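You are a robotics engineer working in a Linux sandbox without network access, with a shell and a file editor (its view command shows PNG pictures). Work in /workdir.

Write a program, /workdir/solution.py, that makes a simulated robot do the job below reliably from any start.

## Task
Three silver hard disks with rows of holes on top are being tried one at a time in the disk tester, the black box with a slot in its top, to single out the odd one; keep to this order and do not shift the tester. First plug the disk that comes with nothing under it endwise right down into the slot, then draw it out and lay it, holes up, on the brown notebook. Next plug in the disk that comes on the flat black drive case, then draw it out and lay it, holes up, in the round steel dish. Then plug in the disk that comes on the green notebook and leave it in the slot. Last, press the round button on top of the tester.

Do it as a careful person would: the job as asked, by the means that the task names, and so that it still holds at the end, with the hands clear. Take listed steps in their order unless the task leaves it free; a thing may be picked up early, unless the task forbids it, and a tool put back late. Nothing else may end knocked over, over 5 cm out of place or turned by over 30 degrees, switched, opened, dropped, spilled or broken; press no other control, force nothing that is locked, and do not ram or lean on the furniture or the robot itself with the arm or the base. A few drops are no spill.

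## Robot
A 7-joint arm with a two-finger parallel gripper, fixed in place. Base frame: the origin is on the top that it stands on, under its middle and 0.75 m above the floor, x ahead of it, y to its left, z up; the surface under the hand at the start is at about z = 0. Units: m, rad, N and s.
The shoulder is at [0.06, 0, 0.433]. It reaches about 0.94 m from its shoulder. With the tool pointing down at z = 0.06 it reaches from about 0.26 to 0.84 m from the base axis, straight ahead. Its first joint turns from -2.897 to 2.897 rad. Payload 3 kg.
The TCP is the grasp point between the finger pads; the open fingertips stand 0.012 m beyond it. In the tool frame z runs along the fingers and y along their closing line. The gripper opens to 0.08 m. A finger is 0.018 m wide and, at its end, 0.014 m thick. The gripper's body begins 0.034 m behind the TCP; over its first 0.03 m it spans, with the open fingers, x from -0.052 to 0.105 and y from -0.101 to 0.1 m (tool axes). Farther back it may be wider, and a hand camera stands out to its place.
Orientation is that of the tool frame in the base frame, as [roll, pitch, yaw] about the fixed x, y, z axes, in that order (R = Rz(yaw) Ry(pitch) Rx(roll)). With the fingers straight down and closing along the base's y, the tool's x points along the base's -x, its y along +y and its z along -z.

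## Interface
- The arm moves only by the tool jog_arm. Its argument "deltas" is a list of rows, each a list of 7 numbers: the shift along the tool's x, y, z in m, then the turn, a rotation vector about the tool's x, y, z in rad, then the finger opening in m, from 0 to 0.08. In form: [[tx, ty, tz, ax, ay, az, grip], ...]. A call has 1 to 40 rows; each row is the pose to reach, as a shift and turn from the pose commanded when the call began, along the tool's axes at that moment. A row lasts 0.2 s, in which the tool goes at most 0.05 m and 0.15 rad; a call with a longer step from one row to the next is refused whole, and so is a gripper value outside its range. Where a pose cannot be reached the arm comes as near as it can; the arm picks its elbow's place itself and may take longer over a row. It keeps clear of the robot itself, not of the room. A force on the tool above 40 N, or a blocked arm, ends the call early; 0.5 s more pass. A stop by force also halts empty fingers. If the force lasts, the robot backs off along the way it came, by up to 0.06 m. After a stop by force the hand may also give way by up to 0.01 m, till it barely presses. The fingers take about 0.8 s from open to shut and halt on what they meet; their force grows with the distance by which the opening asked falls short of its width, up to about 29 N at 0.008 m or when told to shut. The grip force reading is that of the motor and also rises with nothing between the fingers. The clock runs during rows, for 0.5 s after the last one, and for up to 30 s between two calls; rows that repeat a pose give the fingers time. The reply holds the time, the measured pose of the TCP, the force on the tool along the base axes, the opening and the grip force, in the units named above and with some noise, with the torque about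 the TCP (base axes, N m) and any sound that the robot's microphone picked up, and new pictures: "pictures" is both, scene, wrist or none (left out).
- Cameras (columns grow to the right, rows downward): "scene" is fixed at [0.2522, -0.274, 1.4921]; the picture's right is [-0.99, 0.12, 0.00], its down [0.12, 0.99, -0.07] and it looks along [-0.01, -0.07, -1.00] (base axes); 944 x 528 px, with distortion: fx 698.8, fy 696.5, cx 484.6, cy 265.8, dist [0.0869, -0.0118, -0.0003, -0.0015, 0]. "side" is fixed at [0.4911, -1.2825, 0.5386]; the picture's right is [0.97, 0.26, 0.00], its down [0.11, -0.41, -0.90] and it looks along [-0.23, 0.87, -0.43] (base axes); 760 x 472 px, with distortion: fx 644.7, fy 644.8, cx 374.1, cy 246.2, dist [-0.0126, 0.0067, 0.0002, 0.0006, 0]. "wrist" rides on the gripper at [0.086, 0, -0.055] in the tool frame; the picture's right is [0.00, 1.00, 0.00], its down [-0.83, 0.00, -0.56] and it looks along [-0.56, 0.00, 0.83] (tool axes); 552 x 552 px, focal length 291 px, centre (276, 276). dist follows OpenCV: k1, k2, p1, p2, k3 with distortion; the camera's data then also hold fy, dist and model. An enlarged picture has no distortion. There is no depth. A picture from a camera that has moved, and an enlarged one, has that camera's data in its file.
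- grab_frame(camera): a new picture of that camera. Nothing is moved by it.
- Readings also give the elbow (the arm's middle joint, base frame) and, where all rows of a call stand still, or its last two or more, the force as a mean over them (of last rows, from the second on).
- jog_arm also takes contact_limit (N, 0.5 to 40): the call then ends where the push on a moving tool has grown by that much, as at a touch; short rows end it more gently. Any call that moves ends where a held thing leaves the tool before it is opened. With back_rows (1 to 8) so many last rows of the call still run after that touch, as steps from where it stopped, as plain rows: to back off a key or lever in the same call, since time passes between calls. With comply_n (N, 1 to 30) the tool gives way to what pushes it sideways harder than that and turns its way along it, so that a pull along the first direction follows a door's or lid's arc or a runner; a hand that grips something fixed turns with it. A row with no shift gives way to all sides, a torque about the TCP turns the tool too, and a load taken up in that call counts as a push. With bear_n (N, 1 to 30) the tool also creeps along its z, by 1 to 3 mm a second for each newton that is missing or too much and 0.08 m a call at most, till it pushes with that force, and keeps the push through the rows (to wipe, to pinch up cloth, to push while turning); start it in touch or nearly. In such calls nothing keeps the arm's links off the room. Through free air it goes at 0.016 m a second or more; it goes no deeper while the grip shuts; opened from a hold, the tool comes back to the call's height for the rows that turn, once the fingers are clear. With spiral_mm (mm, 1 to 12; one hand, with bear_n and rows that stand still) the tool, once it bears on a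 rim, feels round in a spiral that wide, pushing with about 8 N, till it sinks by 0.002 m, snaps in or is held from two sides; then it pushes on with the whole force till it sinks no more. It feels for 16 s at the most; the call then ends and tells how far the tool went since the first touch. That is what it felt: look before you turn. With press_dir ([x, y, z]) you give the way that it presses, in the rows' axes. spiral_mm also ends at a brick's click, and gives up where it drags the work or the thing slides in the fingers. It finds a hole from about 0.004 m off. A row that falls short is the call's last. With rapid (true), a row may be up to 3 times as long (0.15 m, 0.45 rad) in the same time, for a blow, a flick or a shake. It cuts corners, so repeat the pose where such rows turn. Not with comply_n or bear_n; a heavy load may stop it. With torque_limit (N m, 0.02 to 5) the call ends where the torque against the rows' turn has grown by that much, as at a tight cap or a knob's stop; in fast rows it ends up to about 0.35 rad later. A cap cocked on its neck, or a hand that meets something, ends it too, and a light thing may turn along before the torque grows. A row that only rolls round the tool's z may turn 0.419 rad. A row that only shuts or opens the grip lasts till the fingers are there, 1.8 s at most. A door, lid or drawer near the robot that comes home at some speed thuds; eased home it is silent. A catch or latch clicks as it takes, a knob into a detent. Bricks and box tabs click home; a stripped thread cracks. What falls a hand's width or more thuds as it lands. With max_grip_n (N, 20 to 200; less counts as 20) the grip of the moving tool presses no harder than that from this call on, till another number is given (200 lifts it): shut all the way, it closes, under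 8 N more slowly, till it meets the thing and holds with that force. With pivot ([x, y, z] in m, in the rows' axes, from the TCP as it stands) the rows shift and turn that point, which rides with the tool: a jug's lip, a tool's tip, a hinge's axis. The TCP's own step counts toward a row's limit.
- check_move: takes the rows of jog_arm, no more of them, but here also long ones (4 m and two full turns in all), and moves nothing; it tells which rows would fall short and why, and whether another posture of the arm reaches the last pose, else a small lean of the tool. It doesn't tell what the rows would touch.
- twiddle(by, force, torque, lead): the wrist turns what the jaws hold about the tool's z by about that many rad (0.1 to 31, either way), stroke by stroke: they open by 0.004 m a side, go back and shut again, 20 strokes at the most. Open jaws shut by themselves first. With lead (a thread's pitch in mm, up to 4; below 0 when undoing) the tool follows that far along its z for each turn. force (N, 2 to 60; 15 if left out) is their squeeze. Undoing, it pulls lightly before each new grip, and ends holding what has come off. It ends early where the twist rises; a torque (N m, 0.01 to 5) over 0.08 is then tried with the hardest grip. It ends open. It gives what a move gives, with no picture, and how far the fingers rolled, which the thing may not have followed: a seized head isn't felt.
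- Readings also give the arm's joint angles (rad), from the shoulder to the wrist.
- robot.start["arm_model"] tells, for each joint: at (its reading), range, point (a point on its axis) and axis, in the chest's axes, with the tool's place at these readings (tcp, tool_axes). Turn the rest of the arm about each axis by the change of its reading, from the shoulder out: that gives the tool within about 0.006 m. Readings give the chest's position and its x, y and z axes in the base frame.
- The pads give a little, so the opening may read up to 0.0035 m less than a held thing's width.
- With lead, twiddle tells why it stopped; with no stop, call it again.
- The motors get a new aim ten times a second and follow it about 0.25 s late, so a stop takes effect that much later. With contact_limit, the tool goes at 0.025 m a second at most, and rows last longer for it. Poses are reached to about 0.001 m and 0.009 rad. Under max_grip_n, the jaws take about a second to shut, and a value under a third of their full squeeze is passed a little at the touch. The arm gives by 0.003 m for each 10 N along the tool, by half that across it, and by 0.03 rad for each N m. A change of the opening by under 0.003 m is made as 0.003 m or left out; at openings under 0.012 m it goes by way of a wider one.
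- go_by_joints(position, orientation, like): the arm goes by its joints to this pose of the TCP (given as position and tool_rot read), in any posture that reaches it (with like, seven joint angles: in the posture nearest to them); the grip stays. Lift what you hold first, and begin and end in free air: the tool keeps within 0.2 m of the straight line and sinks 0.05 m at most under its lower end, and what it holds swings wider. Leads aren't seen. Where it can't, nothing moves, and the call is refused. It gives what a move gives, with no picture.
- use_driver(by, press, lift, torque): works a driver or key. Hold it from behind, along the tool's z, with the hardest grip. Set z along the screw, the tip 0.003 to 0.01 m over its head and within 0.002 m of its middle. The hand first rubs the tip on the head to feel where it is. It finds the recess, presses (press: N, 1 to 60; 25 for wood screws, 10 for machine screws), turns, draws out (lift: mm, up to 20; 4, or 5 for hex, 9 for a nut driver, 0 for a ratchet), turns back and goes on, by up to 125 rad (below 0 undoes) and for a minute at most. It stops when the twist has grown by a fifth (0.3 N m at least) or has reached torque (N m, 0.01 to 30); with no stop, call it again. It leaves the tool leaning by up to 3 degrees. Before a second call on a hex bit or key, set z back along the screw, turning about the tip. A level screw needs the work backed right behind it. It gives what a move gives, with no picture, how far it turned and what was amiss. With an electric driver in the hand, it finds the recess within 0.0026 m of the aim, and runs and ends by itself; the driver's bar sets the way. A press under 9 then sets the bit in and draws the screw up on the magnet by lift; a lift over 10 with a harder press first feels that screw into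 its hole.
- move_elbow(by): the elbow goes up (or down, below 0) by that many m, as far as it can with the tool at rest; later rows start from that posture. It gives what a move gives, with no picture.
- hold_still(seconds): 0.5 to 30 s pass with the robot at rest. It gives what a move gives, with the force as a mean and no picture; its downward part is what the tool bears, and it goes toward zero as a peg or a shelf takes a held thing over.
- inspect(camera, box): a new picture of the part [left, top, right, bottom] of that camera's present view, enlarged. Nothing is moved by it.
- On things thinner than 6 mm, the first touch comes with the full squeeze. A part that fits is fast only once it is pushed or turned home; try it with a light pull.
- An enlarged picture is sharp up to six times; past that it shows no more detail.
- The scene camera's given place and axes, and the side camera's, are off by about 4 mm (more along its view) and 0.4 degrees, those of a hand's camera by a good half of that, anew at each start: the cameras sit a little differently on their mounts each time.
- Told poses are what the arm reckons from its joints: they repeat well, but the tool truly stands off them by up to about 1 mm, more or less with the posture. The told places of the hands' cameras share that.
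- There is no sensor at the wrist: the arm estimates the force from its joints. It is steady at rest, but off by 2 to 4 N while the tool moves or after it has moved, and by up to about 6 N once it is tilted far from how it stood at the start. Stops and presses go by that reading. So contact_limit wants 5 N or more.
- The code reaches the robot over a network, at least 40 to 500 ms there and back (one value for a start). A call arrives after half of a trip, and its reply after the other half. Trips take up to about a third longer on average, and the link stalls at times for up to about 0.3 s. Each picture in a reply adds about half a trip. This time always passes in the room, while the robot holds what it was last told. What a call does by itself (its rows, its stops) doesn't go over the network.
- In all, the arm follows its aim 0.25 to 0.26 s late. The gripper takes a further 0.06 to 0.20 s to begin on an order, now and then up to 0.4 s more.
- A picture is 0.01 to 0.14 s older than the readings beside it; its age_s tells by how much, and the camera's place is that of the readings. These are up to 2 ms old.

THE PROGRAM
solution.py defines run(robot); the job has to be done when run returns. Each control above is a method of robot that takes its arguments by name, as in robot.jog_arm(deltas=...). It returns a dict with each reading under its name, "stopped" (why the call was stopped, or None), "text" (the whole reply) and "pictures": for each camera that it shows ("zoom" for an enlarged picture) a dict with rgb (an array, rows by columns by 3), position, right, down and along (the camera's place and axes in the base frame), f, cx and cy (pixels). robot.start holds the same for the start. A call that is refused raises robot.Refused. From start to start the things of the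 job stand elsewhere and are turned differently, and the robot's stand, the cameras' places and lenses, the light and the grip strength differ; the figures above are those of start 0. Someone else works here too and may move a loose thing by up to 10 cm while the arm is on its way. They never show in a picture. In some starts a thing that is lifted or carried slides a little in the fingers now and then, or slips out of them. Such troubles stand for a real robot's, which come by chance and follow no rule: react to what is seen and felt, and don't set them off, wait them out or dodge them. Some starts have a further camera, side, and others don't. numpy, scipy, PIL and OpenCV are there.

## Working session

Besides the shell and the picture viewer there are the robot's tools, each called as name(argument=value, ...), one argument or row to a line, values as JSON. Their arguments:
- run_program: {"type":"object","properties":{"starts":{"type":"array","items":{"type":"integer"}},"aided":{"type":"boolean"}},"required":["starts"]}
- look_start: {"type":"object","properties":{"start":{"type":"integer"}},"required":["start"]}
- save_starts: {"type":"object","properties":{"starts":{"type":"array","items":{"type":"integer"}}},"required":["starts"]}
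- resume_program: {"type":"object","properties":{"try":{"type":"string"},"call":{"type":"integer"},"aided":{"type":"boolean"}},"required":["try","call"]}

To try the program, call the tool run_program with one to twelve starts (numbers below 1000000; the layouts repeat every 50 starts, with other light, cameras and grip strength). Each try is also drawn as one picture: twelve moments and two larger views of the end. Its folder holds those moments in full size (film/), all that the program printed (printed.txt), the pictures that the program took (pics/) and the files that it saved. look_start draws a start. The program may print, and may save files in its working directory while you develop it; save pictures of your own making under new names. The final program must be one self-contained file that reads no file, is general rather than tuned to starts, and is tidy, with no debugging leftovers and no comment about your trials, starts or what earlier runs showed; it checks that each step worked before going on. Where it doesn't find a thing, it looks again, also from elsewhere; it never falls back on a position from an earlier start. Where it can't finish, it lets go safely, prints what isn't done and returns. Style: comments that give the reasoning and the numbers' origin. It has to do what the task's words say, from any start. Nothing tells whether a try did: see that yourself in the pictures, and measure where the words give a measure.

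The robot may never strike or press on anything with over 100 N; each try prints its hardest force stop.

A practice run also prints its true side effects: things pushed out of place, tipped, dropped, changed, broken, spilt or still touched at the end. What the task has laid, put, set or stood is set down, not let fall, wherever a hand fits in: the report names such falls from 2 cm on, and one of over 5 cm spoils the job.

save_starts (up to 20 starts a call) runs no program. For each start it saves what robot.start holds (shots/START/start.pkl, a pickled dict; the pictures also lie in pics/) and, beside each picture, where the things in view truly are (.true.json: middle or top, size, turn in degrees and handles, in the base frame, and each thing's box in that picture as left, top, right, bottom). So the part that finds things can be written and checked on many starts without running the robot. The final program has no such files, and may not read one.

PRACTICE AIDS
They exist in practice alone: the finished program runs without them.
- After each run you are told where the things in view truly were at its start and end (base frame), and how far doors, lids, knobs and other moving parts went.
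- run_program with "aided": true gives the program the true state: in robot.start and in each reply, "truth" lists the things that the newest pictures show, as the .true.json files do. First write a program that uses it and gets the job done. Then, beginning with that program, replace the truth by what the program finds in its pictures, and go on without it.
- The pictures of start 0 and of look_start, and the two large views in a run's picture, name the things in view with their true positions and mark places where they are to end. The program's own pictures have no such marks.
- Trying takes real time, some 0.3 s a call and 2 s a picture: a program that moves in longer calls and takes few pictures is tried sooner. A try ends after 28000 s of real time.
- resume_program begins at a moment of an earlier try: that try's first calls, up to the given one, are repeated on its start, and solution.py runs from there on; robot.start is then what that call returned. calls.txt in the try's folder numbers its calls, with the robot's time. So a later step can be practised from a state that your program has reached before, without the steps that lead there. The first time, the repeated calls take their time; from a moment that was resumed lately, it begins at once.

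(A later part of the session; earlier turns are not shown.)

run_program(
  starts=[0],
  aided=true,
)

```text
start 0: the program ran to its end; ended at 506 s after 335 calls; force stops 0; side effects: none; picture: runs/020_start0/film.png
truly, at the start (base frame, m): spare disk middle [0.045, -0.3, 0.005], turned 0.0 degrees; disk tester bay top [0.53, -0.4, 0.02], turned -90.0 degrees; brown notebook middle [0.196, -0.181, 0.004], turned 32.0 degrees; spare disk middle [0.045, -0.45, 0.021], turned 0.0 degrees; steel parts dish middle [0.569, -0.628, 0.021], turned 39.0 degrees; spare disk middle [0.045, -0.62, 0.012], turned 0.0 degrees; test button middle [0.498, -0.435, 0.055], slid to -0.0 (shut 0.0, open 0.002); laptop battery middle [0.22, -0.55, 0.009], turned -85.0 degrees; brown notebook cover middle [0.196, -0.181, 0.008], turned to -0.0 degrees (shut 0.0, open 180.0); external drive middle [0.05, -0.45, 0.008], turned -90.0 degrees; disk tester middle [0.52, -0.4, 0.028], turned -90.0 degrees; sponge middle [0.67, -0.44, 0.339]; usb stick middle [0.62, -0.16, 0.328], turned -30.0 degrees; black power adapter middle [0.517, -0.2, 0.039], turned -90.0 degrees; paint brush middle [0.67, -0.3, 0.331], turned -4.0 degrees
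truly, at the end (base frame, m): spare disk middle [0.198, -0.182, 0.013], turned 122.0 degrees; disk tester bay top [0.53, -0.4, 0.02], turned -90.0 degrees; brown notebook middle [0.196, -0.181, 0.004], turned 32.0 degrees; spare disk middle [0.568, -0.627, 0.028], turned -60.0 degrees; steel parts dish middle [0.569, -0.628, 0.021], turned 39.0 degrees; spare disk middle [0.531, -0.402, 0.076], turned -178.0 degrees; test button middle [0.498, -0.435, 0.055], slid to -0.0 (shut 0.0, open 0.002); disk tester middle [0.52, -0.4, 0.028], turned -90.0 degrees; disk tester cord middle [0.551, -0.275, 0.031]; laptop battery middle [0.22, -0.55, 0.009], turned -85.0 degrees; black power adapter middle [0.517, -0.2, 0.039], turned -90.0 degrees; power strip middle [0.512, -0.2, 0.021], turned -90.0 degrees; power strip switch middle [0.604, -0.2, 0.045], turned to -12.0 degrees (shut -12.0, open 12.0); small white plug middle [0.434, -0.131, 0.004], turned 64.0 degrees; black micro plug middle [0.504, -0.114, 0.004], turned 177.0 degrees; brown notebook cover middle [0.196, -0.181, 0.008], turned to -0.0 degrees (shut 0.0, open 180.0)
truly, parts that move: test button slides from 0 (shut) to 2 (open) mm: -0 at the start, -0 to 1 on the way, -0 at the end; brown notebook cover turns from 0 (shut) to 180 (open) degrees: -0 at the start, -0 to -0 on the way, -0 at the end; speaker volume knob turns from 0 (shut) to 270 (open) degrees: 0 at the start, 0 to 0 on the way, 0 at the end; green notebook cover turns from 0 (shut) to 180 (open) degrees: -0 at the start, -0 to -0 on the way, -0 at the end; power strip switch turns from -12 (shut) to 12 (open) degrees: -12 at the start, -12 to -12 on the way, -12 at the end; bottom left parts cabinet drawer slides from 0 (shut) to 125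 (open) mm: 0 at the start, 0 to 0 on the way, 0 at the end; top blue drawer tower drawer slides from 0 (shut) to 304 (open) mm: 0 at the start, 0 to 0 on the way, 0 at the end; third left parts cabinet drawer slides from 0 (shut) to 125 (open) mm: 0 at the start, 0 to 0 on the way, 0 at the end
The job is done.
```

```bash
cd /workdir; cut -c1-210 runs/020_start0/log.txt | head -112 | sed 's/the //g; s/  */ /g'
```

```text
[ 0 0] survey
[ 0 0] find tester
[ 2 0] search tester scene pic 2 [0.83] -> [(0.83, [524.0, -395.0, 1.0], 'err [-6.2 5.1 36.1] <<<')]
[ 6 0] search a row of three disks scene pic 6 [0.83, 0.97, 0.95, 0.83] -> [(0.97, [43.0, -616.0, 19.0], 'err [-6.5 4. 2.5] tilt 0.5/0 <<<'), (0.95, [43.0, -446.0, 27.0], 'err [-7. 3.8 1.4] tilt 0.
[ 6 0] find brown notebook
[ 7 0] search brown notebook scene pic 7 [0.83, 0.97, 0.95, 0.83] -> []
[ 7 0] park
[ 9 10] travel [-396. -193.3 358.8] q [ 0. -0.9 0. 3. 0. 1. -1. ] gap 61 
[ 11 10] search brown notebook scene pic 9 [0.83, 0.97, 0.95, 0.83, 0.99] -> [(0.99, [189.0, -177.0, 4.0], 'err [-7.2 4.2 4. ] <<<')]
[ 11 10] find dish
[ 16 10] search dish scene pic 14 [0.83, 0.97, 0.95, 0.83, 0.99, 0.72, 0.27, 0.23, 0.17] -> [(0.72, [563.0, -623.0, 1.0], 'err [-6.3 4.9 0.9] <<<')]
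[ 16 10] calibrate
[ 19 20] travel [ -98.7 -507.2 94.9] q [-1.8 0.4 -0.1 2.7 1.2 0.7 0.1] gap 61 
[ 20 20] sight first disk pic 15 0.83 max 0.99 n10 moved 7.4 at [ -94.7 -476.8 12. ] err [-3.1 -0.7 3.1] tilt 0.0/0
[ 21 22] travel [ -75.8 -495.5 97.6] q [-1.8 0.5 0. 2.5 0.5 0.8 0.1] gap 101 
[ 22 22] sight first disk pic 16 0.98 moved 2.4 at [ -93.5 -474.7 12.1] err [-1. -1.8 3.2] tilt 0.0/0
[ 27 32] travel [-113.3 -454.7 97.5] q [-1.6 0.5 -0.1 2.5 -2.6 -0.2 -3. ] gap 70 
[ 28 32] sight first disk pic 17 0.96 moved 1.8 at [ -94.8 -473.8 12.8] err [-0.1 -0.5 3.8] tilt 0.0/0
[ 30 37] travel [ -75. -454.1 98.1] q [-1.5 0.5 -0.2 2.4 -2.4 -0.2 -1.6] gap 103 
[ 31 37] sight first disk pic 18 0.98 moved 3.0 at [ -95. -476.6 12.6] err [-3. -0.4 3.7] tilt 0.0/0
[ 37 49] travel [-113.7 -494.7 98.2] q [-1.9 0.3 0. 2.8 2.1 0.6 -0. ] gap 40 
[ 38 49] sight first disk pic 19 0.97 moved 2.1 at [ -96.8 -477.6 12.1] err [-4. 1.4 3.2] tilt 0.0/0
[ 38 49] mount 5 [-2.6 -1.7 2.8] [0.09, 0.18, -0.04]
[ 38 49] plug first disk
[ 38 49] pick first disk
[ 38 49] grip [0]
[ 40 53] travel [ -96.6 -503.5 88. ] q [-1.9 0.4 0. 2.7 1.2 0.7 0.1] gap 61 
[ 41 53] sight first disk pic 20 0.98 moved 4.1 at [ -96.6 -474.5 9.5] err [-0.9 1.2 0.6] tilt 0.0/0
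[ 43 55] sight first disk pic 21 0.98 moved 0.4 at [ -96.5 -474.7 9.2] err [-1. 1.1 0.3] tilt 0.0/0
[ 45 59] lower False left 0.2 F 3.8
[ 48 63] look pic 22 0.98 in hand [ 0.3 -0.1 0.7] [-0. 0.3 0.2] err [-1. 0.5 0.2] tilt 0.2/0
[ 48 63] put_aside
[ 52 72] travel [-105.5 -470.8 141.8] q [ 0.1 1.1 -0.7 2.5 2.6 -0.3 -0.4] gap 68 carry Ymin -748 Xmax 28 zmax 294
[ 52 72] set_down
[ 53 72] look pic 23 0.96 in hand [ 0.4 -0.4 1.9] [-0.1 0.2 0. ] err [-1. 0.4 0.4] tilt 90.0/90
[ 57 79] lower True left 8.5 F 1.1
[ 58 79] look pic 24 0.94 in hand [ 0.4 -0.9 2. ] [-0. 0. 0.] err [-1.2 0.6 0.6] tilt 90.4/90
[ 59 81] pick first disk
[ 59 81] grip [1]
[ 64 89] travel [ -98.4 -484.9 149.7] q [-0.3 0.8 -1.3 2.7 1.3 1.3 -0.1] gap 115 
[ 65 89] sight first disk pic 25 0.69 moved 4.4 at [-101.1 -478.4 46.9] err [-2.2 0.3 -3. ] tilt 90.0/90
[ 67 91] sight first disk pic 26 0.77 moved 1.7 at [-101. -478.3 48.4] err [-2.1 0.1 -1.5] tilt 90.0/90
[ 69 95] lower False left 0.2 F 2.2
[ 72 99] look pic 27 0.87 in hand [ 0.7 -0.5 -0.5] [ 0.1 0.3 -0.4] err [-1.7 0.5 -0.7] tilt 89.7/90
[ 72 99] insert
[ 79 113] travel [ 0.8 -83.6 154. ] q [-1.9 0.9 0.9 2.3 -1.1 0.2 -3.3] gap 49 carry Ymin -506 Xmax 249 zmax 299
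[ 80 113] look pic 28 0.91 in hand [ 0.4 -0.1 -0.3] [0.2 0.4 0. ] err [-2.6 0.5 -1.4] tilt 89.9/90
[ 80 113] sight tester pic 28 0.84 moved 7.3 at [ 4.6 4.6 -2.8] err [-1.7 0.6 33.3] <<<
[ 82 115] look pic 29 0.92 in hand [ 0.6 -0.4 -0.3] [ 0.2 0.4 -0.1] err [-1.9 1.2 -1.3] tilt 90.0/90
[ 82 115] sight tester pic 29 0.90 moved 0.9 at [ 4. 4.8 -2.3] err [-1.4 1.2 33.8] <<<
[ 86 124] lower True left 5.9 F 3.9
[ 94 133] bear z 97.7 F 5.4 free 1.1 click False
[ 95 133] look pic 30 0.92 in hand [ 0.2 -0.2 -0.5] [ 0.1 -0.5 -0.2] err [-2.2 1.1 -1.7] tilt 90.1/90
[ 97 136] sight first disk pic 31 0.92 moved 0.7 at [ 5.3 9.6 68. ] err [-2.6 0.9 -1.9] tilt 90.0/90
[ 97 136] proud -0.7
[ 97 136] lay first disk brown notebook
[ 97 136] lies_on False 410.6 z 51.1 lean 90.0
[ 97 136] pick first disk
[ 97 136] grip [1]
[ 98 136] sight first disk pic 32 0.92 moved 0.2 at [ 5.4 9.5 67.9] err [-2.7 0.9 -2. ] tilt 90.0/90
[101 142] look pic 33 0.92 in hand [ 0.4 -0.4 -0.6] [ 0.3 -0.1 0.1] err [-2. 0.9 -1.8] tilt 90.2/91
[101 142] put_aside
[106 153] travel [ -99.9 -477.9 143.5] q [-1.6 0.1 0. 2.8 -1.3 0.5 -0.3] gap 53 carry Ymin -478 Xmax 36 zmax 190
[106 153] set_down
[107 153] look pic 34 0.86 in hand [ 1.4 0.3 -0. ] [ 0.1 -0.3 -0.3] err [-0.5 0.9 -0.7] tilt 90.0/90
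[109 158] lower True left 7.5 F 0.7
[110 158] look pic 35 0.83 in hand [0.7 0.1 0.1] [ 0.3 -0.5 0.1] err [ 0. 0.6 -1. ] tilt 90.4/91
[111 160] pick first disk
[111 160] grip [0]
[116 170] travel [ -99.3 -491.5 145.1] q [-2. 0.3 -0. 2.7 1. 1. -3. ] gap 78 
[117 170] sight first disk pic 36 0.96 moved 1.5 at [ -99.1 -486. 50.1] err [-0.4 0.7 0.2] tilt 90.0/90
[119 172] sight first disk pic 37 0.97 moved 0.5 at [ -99. -486. 50.5] err [-0.4 0.6 0.6] tilt 90.0/90
[121 175] lower False left 0.3 F 4.7
[124 179] look pic 38 0.94 in hand [ 0.6 0.1 -0. ] [ 0.4 0. -0. ] err [-0.5 0.8 0. ] tilt 90.0/90
[130 190] travel [ -80.8 -377.4 124.2] q [-1.3 0.4 0. 2.5 -0.2 0.9 -0.1] gap 124 carry Ymin -453 Xmax -81 zmax 158
[131 190] look pic 39 0.98 in hand [ 0.4 -0.5 1. ] [ 0.3 0.1 -0. ] err [-0.9 0.8 -0.2] tilt 0.2/0
[131 190] sight brown notebook pic 39 0.90 moved 7.9 at [-214.7 -328.2 -0.4] err [-0.7 0.5 0.7]
[132 193] travel [-194.7 -315. 83.6] q [-0.9 0.4 -0. 2.7 0.1 0.7 -0. ] gap 81 carry Ymin -315 Xmax -195 zmax 84
[133 194] set_down
[134 194] look pic 40 0.99 in hand [ 0.6 -0.5 0.9] [0.3 0.2 0. ] err [-1.3 -0.1 0.1] tilt 0.1/0
[136 199] lower True left 7.6 F 1.5
[137 199] look pic 41 0.99 in hand [ 0.3 -0.6 1. ] [ 0.3 0.2 -0.1] err [-1.4 0. 0.1] tilt 0.2/0
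[140 204] travel [-195.4 -316.3 108.2] q [-0.9 0.3 -0. 2.7 0.1 0.7 -0. ] gap 80 
[141 204] sight first disk pic 42 0.97 moved 1.0 at [-217.7 -328.9 17.1] err [-0.7 0.2 0.1] tilt 0.0/0
[141 204] sight brown notebook pic 42 0.98 moved 0.8 at [-214.7 -328.8 -0.9] err [-1.3 0.5 0.2]
[141 204] lies_on True 3.0 z 0.1 lean 0.0
[141 204] plug second disk
[141 204] pick second disk
[141 204] grip [0]
[143 209] travel [ 50.2 -506.4 100.6] q [-1.8 0.6 -0.1 2.3 1. 0.8 0.4] gap 104 
[144 209] sight second disk pic 43 0.97 moved 6.4 at [ 53.2 -475.1 25. ] err [-1.3 1.4 0. ] tilt 0.0/0
[146 211] sight second disk pic 44 0.98 moved 0.4 at [ 53.2 -475.1 24.6] err [-1.3 1.4 -0.3] tilt 0.0/0
[148 215] lower False left 0.3 F 2.9
[151 218] look pic 45 0.98 in hand [ 0.2 -0.4 0.8] [0.2 0.3 0.5] err [-1.2 0.9 -0.7] tilt 0.2/0
[151 218] put_aside
[156 230] travel [-100.1 -492.5 141.6] q [-2. 0.3 -0.1 2.7 1. 1. -3. ] gap 75 carry Ymin -495 Xmax 49 zmax 177
[156 230] set_down
[157 230] look pic 46 0.95 in hand [ 1.5 -0.3 0.6] [0. 0. 0.4] err [-1.2 0.5 0.2] tilt 90.4/90
[159 234] lower True left 8.4 F 3.8
[160 234] look pic 47 0.95 in hand [ 1.3 -0.1 0.7] [0.1 0.2 0.4] err [-0.8 0.8 0.5] tilt 89.8/90
[161 237] pick second disk
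[161 237] grip [1]
[166 246] travel [ -99. -478.3 149.1] q [-1.4 0.1 -0.1 2.9 -1.2 0.5 -0.4] gap 49 
[167 246] sight second disk pic 48 0.66 moved 2.7 at [ -99.9 -485.7 48.7] err [-0.1 1.5 -1.2] tilt 90.0/90
[169 248] sight second disk pic 49 0.80 moved 0.7 at [ -99.7 -485.8 48.4] err [-0.2 1.2 -1.5] tilt 90.0/90
[171 252] lower False left 0.3 F 0.0
[174 256] look pic 50 0.88 in hand [ 0.5 0.2 -0.5] [-0. 0.2 -0.1] err [ 0.1 1.5 -0.8] tilt 89.8/90
[174 256] insert
[179 266] travel [ 3.7 -78.8 152.3] q [-1.9 0.9 0.9 2.2 -1.2 0.2 -3.3] gap 45 carry Ymin -388 Xmax 9 zmax 199
[180 266] look pic 51 0.95 in hand [-0.8 -0. -1.1] [ 0. 0.2 -0.1] err [-2.3 0.4 -1. ] tilt 90.1/90
[180 266] sight tester pic 51 0.84 moved 1.2 at [ 4.6 4. -2.3] err [-2.3 0.6 33.8] <<<
[182 268] look pic 52 0.91 in hand [-1.2 -0.3 -0.2] [0.1 0.6 0.1] err [-2.4 0.5 -2. ] tilt 89.8/90
```

View /workdir/runs/020_start0/film.png

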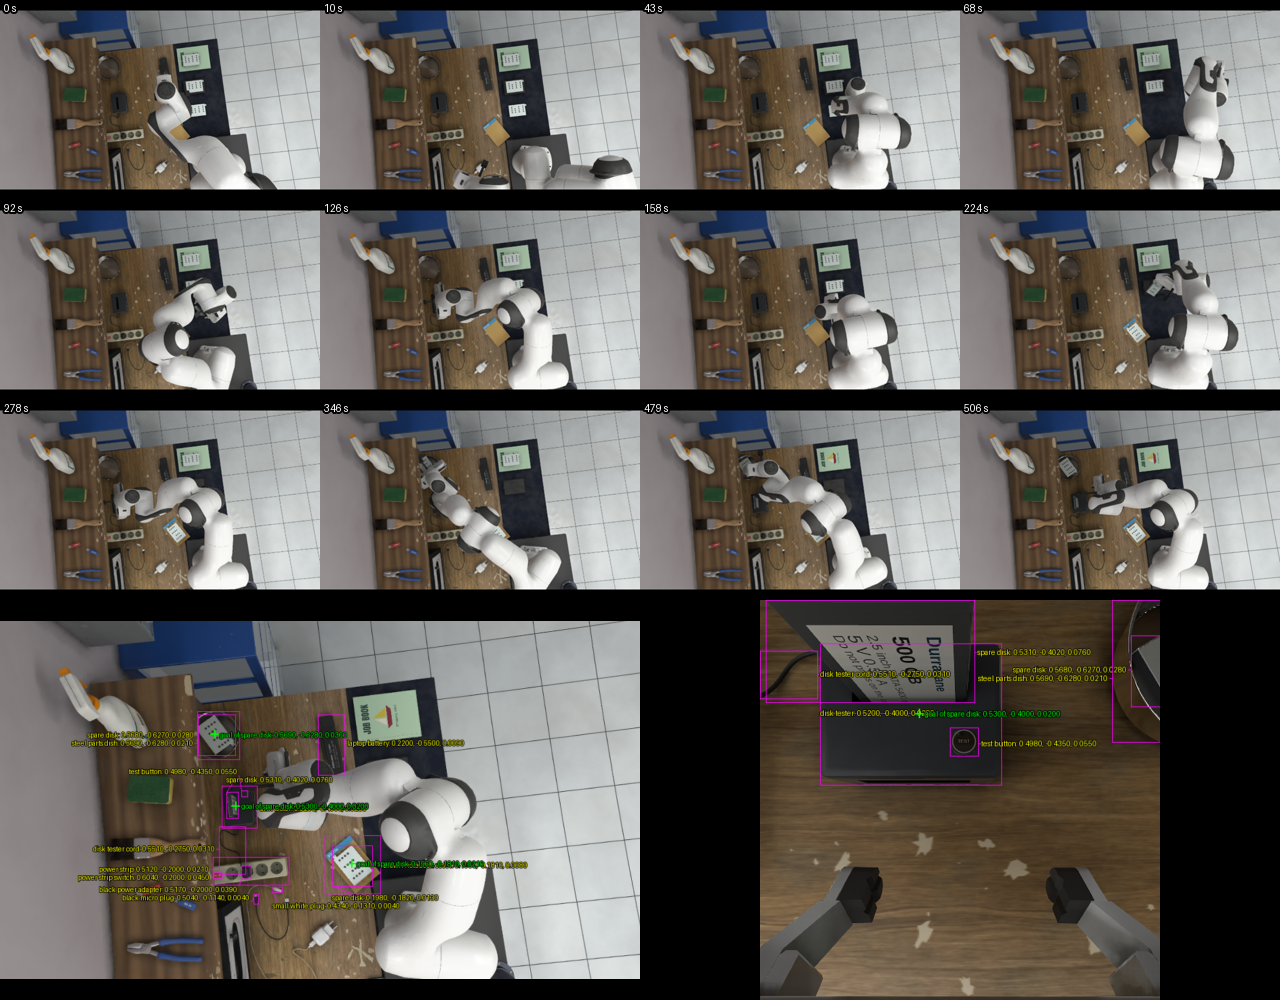

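```bash
cd /workdir; ls; ls dev dev/parts; wc -l dev/parts/*; cat dev/build.sh; cat dev/parts/10_geom.py dev/parts/20_arm.py
```

```text
__pycache__
dev
pics
runs
shots
solution.py
start0
tools_list.py
tools_list2.py
dev:
aid0.py
aid1.py
aid2.py
build.sh
data.py
env.py
exp1.py
exp2.py
exp3.py
exp4.py
exp5.py
exp6.py
exp7.py
expc.py
hook.py
kin.py
lib0.py
meas1.py
meas2.py
meas3.py
mock.py
mont.py
parts
plan0.py
t_end.py
t_kin.py
t_mask.py
t_ov.py
t_plan.py
t_plan2.py
t_plan3.py
t_search.py
t_things.py
t_track.py
util.py

dev/parts:
10_geom.py
20_arm.py
30_shapes.py
40_view.py
50_eyes.py
60_job.py
  107 dev/parts/10_geom.py
  226 dev/parts/20_arm.py
   67 dev/parts/30_shapes.py
  182 dev/parts/40_view.py
  132 dev/parts/50_eyes.py
  543 dev/parts/60_job.py
 1257 total
#!/bin/bash
# build.sh [extra files...]
cd /workdir; cat dev/parts/[0-8]*.py "$@" > solution.py; python3 -m py_compile solution.py && wc -l solution.py
import cv2
import numpy as np
from scipy import fft
from scipy.optimize import least_squares
from scipy.spatial.transform import Rotation

# ---------------------------------------------------------------- geometry
# A pose is a 4 x 4 matrix; units are m, rad and N unless a name says degrees.

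X, Y, Z = np.eye(3)


def unit(v):
    return np.asarray(v, float) / np.linalg.norm(v)


def pose(R, p=(0, 0, 0)):
    T = np.eye(4)
    T[:3, :3], T[:3, 3] = R, p
    return T


def shift(v):
    return pose(np.eye(3), v)


def turn(rotvec):
    return pose(Rotation.from_rotvec(rotvec).as_matrix())


def level(x, y, z, yaw):
    return shift([x, y, z]) @ turn(yaw * Z)


def axes(x, z, p=(0, 0, 0)):
    """The pose at p whose z axis is z and whose x axis is as near to x as can be."""
    z = unit(z)
    x = unit(x - z * np.dot(x, z))
    return pose(np.column_stack([x, np.cross(z, x), z]), p)


def inv(T):
    return pose(T[:3, :3].T, -T[:3, :3].T @ T[:3, 3])


def apply(T, points):
    return np.asarray(points) @ T[:3, :3].T + T[:3, 3]


def rotvec(T):
    return Rotation.from_matrix(T[:3, :3]).as_rotvec()


def motion(six):
    """A shift and then a turn, from six numbers."""
    return shift(six[:3]) @ turn(six[3:])


def twist(T):
    return np.concatenate([T[:3, 3], rotvec(T)])


def yaw_of(T):
    return np.arctan2(T[1, 0], T[0, 0])


def apart(A, B):
    """Distance and angle between two poses."""
    return np.linalg.norm(A[:3, 3] - B[:3, 3]), np.linalg.norm(rotvec(inv(A) @ B))


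def beside(A, B):
    """Distance between two poses as seen from above."""
    return np.linalg.norm(A[:2, 3] - B[:2, 3])


def lean(A, B):
    """Angle between two poses, leaving out any turn about the vertical."""
    return np.arccos(np.clip(A[2, :3] @ B[2, :3], -1, 1))


def raised(T, height):
    return shift(height * Z) @ T


def box_points(low, high, step=0.025):
    """Points along the twelve edges of a box."""
    ticks = [np.linspace(a, b, int(np.ceil((b - a) / step)) + 1) for a, b in zip(low, high)]
    points = np.array(np.meshgrid(*ticks)).reshape(3, -1).T
    return points[((points == low) | (points == high)).sum(1) >= 2]


def box_gap(points, T, low, high):
    """Signed distance of points from a box that is given in the frame T."""
    local = (points - T[:3, 3]) @ T[:3, :3]
    out = np.maximum(np.array(low) - local, local - np.array(high))
    return np.linalg.norm(np.maximum(out, 0), axis=-1) + np.minimum(out.max(-1), 0)


class Trouble(Exception):
    """A step did not work; the caller looks again and retries, or gives up."""


class Dropped(Trouble):
    """The disk has left the fingers."""


# ---------------------------------------------------------------- the arm
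# The hand's outline in tool axes: body, the small box on its back, and the camera.
# The outer limits are those of the data sheet, the rest is read off pictures of the hand.
HAND = np.vstack([box_points([-0.02, -0.102, -0.1], [0.02, 0.102, -0.034]),
                  box_points([-0.052, -0.018, -0.082], [-0.03, 0.018, -0.042]),
                  box_points([0.075, -0.015, -0.082], [0.105, 0.015, -0.046])])
FINGERS = np.vstack([box_points([-0.009, 0.04, -0.034], [0.009, 0.056, 0.012]),
                     box_points([-0.009, -0.056, -0.034], [0.009, -0.04, 0.012])])
OPEN, SHUT = 0.08, 0.0


class Planner:
    """Postures and joint paths that keep the whole arm off a list of boxes (pose, low, high)."""

    def __init__(self, start):
        model = start["arm_model"]
        chest = pose(np.array(start["chest axes"]).T, start["chest position"])
        self.at = np.array(model["at"])
        self.low, self.high = np.array(model["range"]).T
        self.points = apply(chest, model["point"])
        self.axes = np.array([unit(chest[:3, :3] @ a) for a in model["axis"]])
        self.tool = chest @ axes(np.array(model["tool_axes"][0]), model["tool_axes"][2], model["tcp"])
        self.random = np.random.default_rng(0)

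    def forward(self, Q):
        """Tool positions, tool axes, joint points and joint axes for rows of joint angles."""
        Q = np.atleast_2d(Q)
        R, t = np.tile(np.eye(3), (len(Q), 1, 1)), np.zeros((len(Q), 3))
        points, spins = np.empty((2, len(Q), 7, 3))
        for j, (point, axis) in enumerate(zip(self.points, self.axes)):
            points[:, j], spins[:, j] = R @ point + t, R @ axis
            K, angle = np.cross(np.eye(3), axis), (Q[:, j] - self.at[j])[:, None, None]
            R = R @ (np.eye(3) + np.sin(angle) * K + (1 - np.cos(angle)) * (K @ K))
            t = points[:, j] - R @ point
        return R @ self.tool[:3, 3] + t, R @ self.tool[:3, :3], points, spins

    def tool_at(self, q):
        p, R, _, _ = self.forward(q)
        return pose(R[0], p[0])

    def jacobian(self, Q):
        """Tool poses and transposed Jacobians; a radian counts as 0.3 m, the hand's length."""
        p, R, points, spins = self.forward(Q)
        return p, R, np.concatenate([np.cross(spins, p[:, None] - points), 0.3 * spins], 2)

    def inverse(self, T, Q):
        """Damped least squares from each row of Q. Gives the joint angles and which of them reach T."""
        Q = np.array(np.atleast_2d(Q), float)
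        for _ in range(40):
            p, R, J = self.jacobian(Q)
            twist = Rotation.from_matrix(T[:3, :3] @ R.transpose(0, 2, 1)).as_rotvec()
            miss = np.hstack([T[:3, 3] - p, 0.3 * twist])
            size = np.linalg.norm(miss, axis=1)
            if size.max() < 1e-4:
                break
            damped = J.transpose(0, 2, 1) @ J + (1e-4 + 0.02 * size)[:, None, None] * np.eye(6)
            step = (J @ np.linalg.solve(damped, miss[..., None]))[..., 0]
            step /= np.maximum(1, np.abs(step).max(1, keepdims=True) / 0.4)
            Q = np.clip(Q + step, self.low + 0.03, self.high - 0.03)
        return Q, size < 5e-4

    def clearance(self, Q, boxes, carried=None):
        """For each posture the least gap from the links (as balls) and the hand to the bench and boxes."""
        p, R, points, spins = self.forward(Q)
        elbow, wrist, z = points[:, 3], points[:, 4], R[:, :, 2]
        hinge, forearm, flex = spins[:, 3], spins[:, 4], spins[:, 5]
        balls = [(elbow + 0.045 * hinge, 0.07), (elbow - 0.045 * hinge, 0.07),
                 (wrist - 0.3 * forearm, 0.065), (wrist - 0.23 * forearm, 0.062),
                 (wrist - 0.16 * forearm + 0.045 * flex, 0.05), (wrist - 0.085 * forearm + 0.08 * flex, 0.042),
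                 (wrist + 0.07 * flex, 0.064), (wrist, 0.058), (p - 0.125 * z + 0.062 * R[:, :, 1], 0.032)]
        balls += [(p - back * z, 0.05) for back in (0.125, 0.165, 0.205, 0.25)]
        outline = HAND if carried is None else np.vstack([HAND, carried])
        centres = np.concatenate([np.stack([c for c, _ in balls], 1), p[:, None] + outline @ R.transpose(0, 2, 1)], 1)
        radii = np.concatenate([[r for _, r in balls], np.zeros(len(outline))])
        gap = (centres[..., 2] - radii).min(1)
        for box in boxes:
            gap = np.minimum(gap, (box_gap(centres, *box) - radii).min(1))
        return gap

    def posture(self, poses, boxes, now):
        """The best posture from which the tool can glide through the poses: (cost, gap, joint angles)."""
        Q = self.random.uniform(self.low, self.high, (60, 7))
        Q[:, 1:4] = self.random.uniform([0, -0.8, 1], [1.3, 0.8, 2.7], (60, 3))  # elbow up
        Q[:, 0] = np.arctan2(poses[0][1, 3], poses[0][0, 3] - self.points[0, 0]) - Q[:, 2]
        path = []
        for T in poses:
            Q, good = self.inverse(T, Q if path else np.vstack([now, Q]))
            good &= (np.abs(Q[:, 2]) < 1.5) & (Q[:, 1] > -1.0)
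            if path:
                good &= np.abs(Q - path[-1]).max(1) < 1.0
            if not good.any():
                return np.inf, -np.inf, None
            path = [rows[good] for rows in path + [Q]]
            Q = path[-1]
        path = np.array(path)
        flat = path.reshape(-1, 7)
        gap = self.clearance(flat, boxes).reshape(len(poses), -1).min(0)
        margin = np.minimum(path - self.low, self.high - path).min((0, 2))
        agility = np.linalg.svd(self.jacobian(flat)[2], compute_uv=False)[:, -1].reshape(len(poses), -1).min(0)
        # Room comes first, then distance from joint limits and singular postures, then a short way there.
        cost = (100 * np.maximum(0, 0.03 - gap) + 10 * np.maximum(0, 0.35 - margin) + 40 * np.maximum(0, 0.07 - agility)
                + 0.7 * np.abs(path[0, :, 2]) + 0.2 * np.linalg.norm(path[0] - now, axis=1))
        best = cost.argmin()
        return cost[best], gap[best], path[0, best]

    def route(self, start, goal, boxes, carried):
        """Corners of a clear path in joint space: straight if that is clear, else by one or two ways round."""
        need = min(0.02, self.clearance(np.array([start, goal]), boxes, carried).min() - 0.003)

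        def clear(a, b):
            steps = 2 + int(np.abs(b - a).max() / 0.05)
            return self.clearance(np.linspace(a, b, steps), boxes, carried).min() >= need

        if clear(start, goal):
            return [goal]
        for spread in (0.2, 0.35, 0.5, 0.8):
            vias = (start + goal) / 2 + self.random.normal(0, spread, (120, 7))
            vias[:, 1] -= spread  # a shoulder that leans back lifts the hand
            vias = np.clip(vias, self.low + 0.1, self.high - 0.1)
            vias = vias[self.clearance(vias, boxes, carried) > 0.03]
            vias = vias[np.argsort(np.linalg.norm(vias - start, axis=1) + np.linalg.norm(vias - goal, axis=1))][:25]
            first = [v for v in vias if clear(start, v)]
            last = [v for v in vias if clear(v, goal)]
            ways = [[a] for a in first if any(a is b or (a == b).all() for b in last)]
            for way in ways + [[a, b] for a in first[:3] for b in last[:3]]:
                if len(way) == 1 or clear(*way):
                    return way + [goal]
        raise Trouble("no clear way for the arm")


class Arm:
    """The robot's controls in terms of tool poses in the base frame."""

    def __init__(self, robot):
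        self.robot = robot
        self.planner = Planner(robot.start)
        self.grip, self.holding, self.clicked = OPEN, False, False
        self.note(robot.start)

    def note(self, reply):
        self.tool = pose(Rotation.from_euler("xyz", reply["tool_rot"]).as_matrix(), reply["position"])
        self.joints = np.array(reply["joint angles"])
        self.push = reply["force"][2]
        self.opening = reply["opening"]

    def call(self, control, **arguments):
        """Use a control and take in its readings."""
        try:
            reply = getattr(self.robot, control)(**arguments)
        except self.robot.Refused as refusal:
            raise Trouble(f"{control} was refused: {refusal}")
        if "position" not in reply:  # a picture comes without readings
            return reply
        self.note(reply)
        self.clicked |= any(line.startswith("heard") and "click" in line for line in reply["text"].splitlines())
        if self.holding and (self.opening < 0.06 or "left the tool" in (reply["stopped"] or "")):
            self.holding = False
            raise Dropped("the disk slipped out of the fingers")
        return reply

    def glide(self, T, step=0.03, limit=None):
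        """Go straight to T by rows of at most step; tell whether a touch of limit newtons stopped it."""
        way = twist(inv(self.tool) @ T)
        count = int(np.ceil(max(np.linalg.norm(way[:3]) / step, np.linalg.norm(way[3:]) / 0.1, 1)))
        rows = [(way * k / count).tolist() + [self.grip] for k in range(1, min(count, 39) + 1)]
        extra = {} if limit is None else {"contact_limit": limit}
        if self.call("jog_arm", deltas=rows + rows[-1:], **extra)["stopped"]:
            return True
        return self.glide(T, step, limit) if count > 39 else False

    def move(self, T, step=0.03, within=0.002):
        """Go straight to T through free air, and take out the millimetre by which a move may miss."""
        for _ in range(3):
            distance, angle = apart(self.tool, T)
            if distance < within and angle < 10 * within:
                return
            if self.glide(T, step):
                raise Trouble("the arm was stopped on its way")
        if apart(self.tool, T)[0] > 0.003:
            raise Trouble("the arm did not get where it was sent")

    def lift(self, height, step=0.02, limit=None):
        """Shift the arm's aim straight up, or down if negative; tell whether a touch stopped it."""
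        return self.glide(raised(self.tool, height), step, limit)

    def lower(self, height, limit, step=0.002, slack=0.0):
        """Feel the way down to a height; tell whether something bore the hand before it got there.
        The force reading wanders by some newtons on the move, so a stop higher than slack is tried again."""
        for _ in range(2):
            start = self.tool[2, 3]
            if not self.lift(height - start, step, limit):
                return False
            if self.tool[2, 3] < height + slack:
                break
        return True

    def bear(self, force, free):
        """From a touch, push down until force is reached or something clicks, then ease off. free is
        the force reading in free air. The arm is a spring of about 7 N for each of these 3 mm steps."""
        self.clicked = False
        for _ in range(7):
            self.lift(-0.003)
            if self.push - free > force or self.clicked:
                break
        for _ in range(7):
            if self.push - free < 7:
                break
            self.lift(0.003)

    def fingers(self, opening):
        self.grip, self.holding = opening, False
        self.call("jog_arm", deltas=[[0.0] * 6 + [opening]] * 3)

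    def swing(self, goal, T, boxes, carried):
        """Go by the joints to the posture goal, which puts the tool at T."""
        for corner in self.planner.route(self.joints, goal, boxes, carried):
            # Short legs keep the arm on the path that was checked.
            legs = 1 + int(np.abs(corner - self.joints).max() / 0.8)
            for q in np.linspace(self.joints, corner, legs + 1)[1:]:
                aim = T if np.allclose(q, goal) else self.planner.tool_at(q)
                angles = Rotation.from_matrix(aim[:3, :3]).as_euler("xyz")
                if self.call("go_by_joints", position=aim[:3, 3].tolist(), orientation=angles.tolist(),
                             like=q.tolist())["stopped"]:
                    raise Trouble("the arm was stopped on its way")
```

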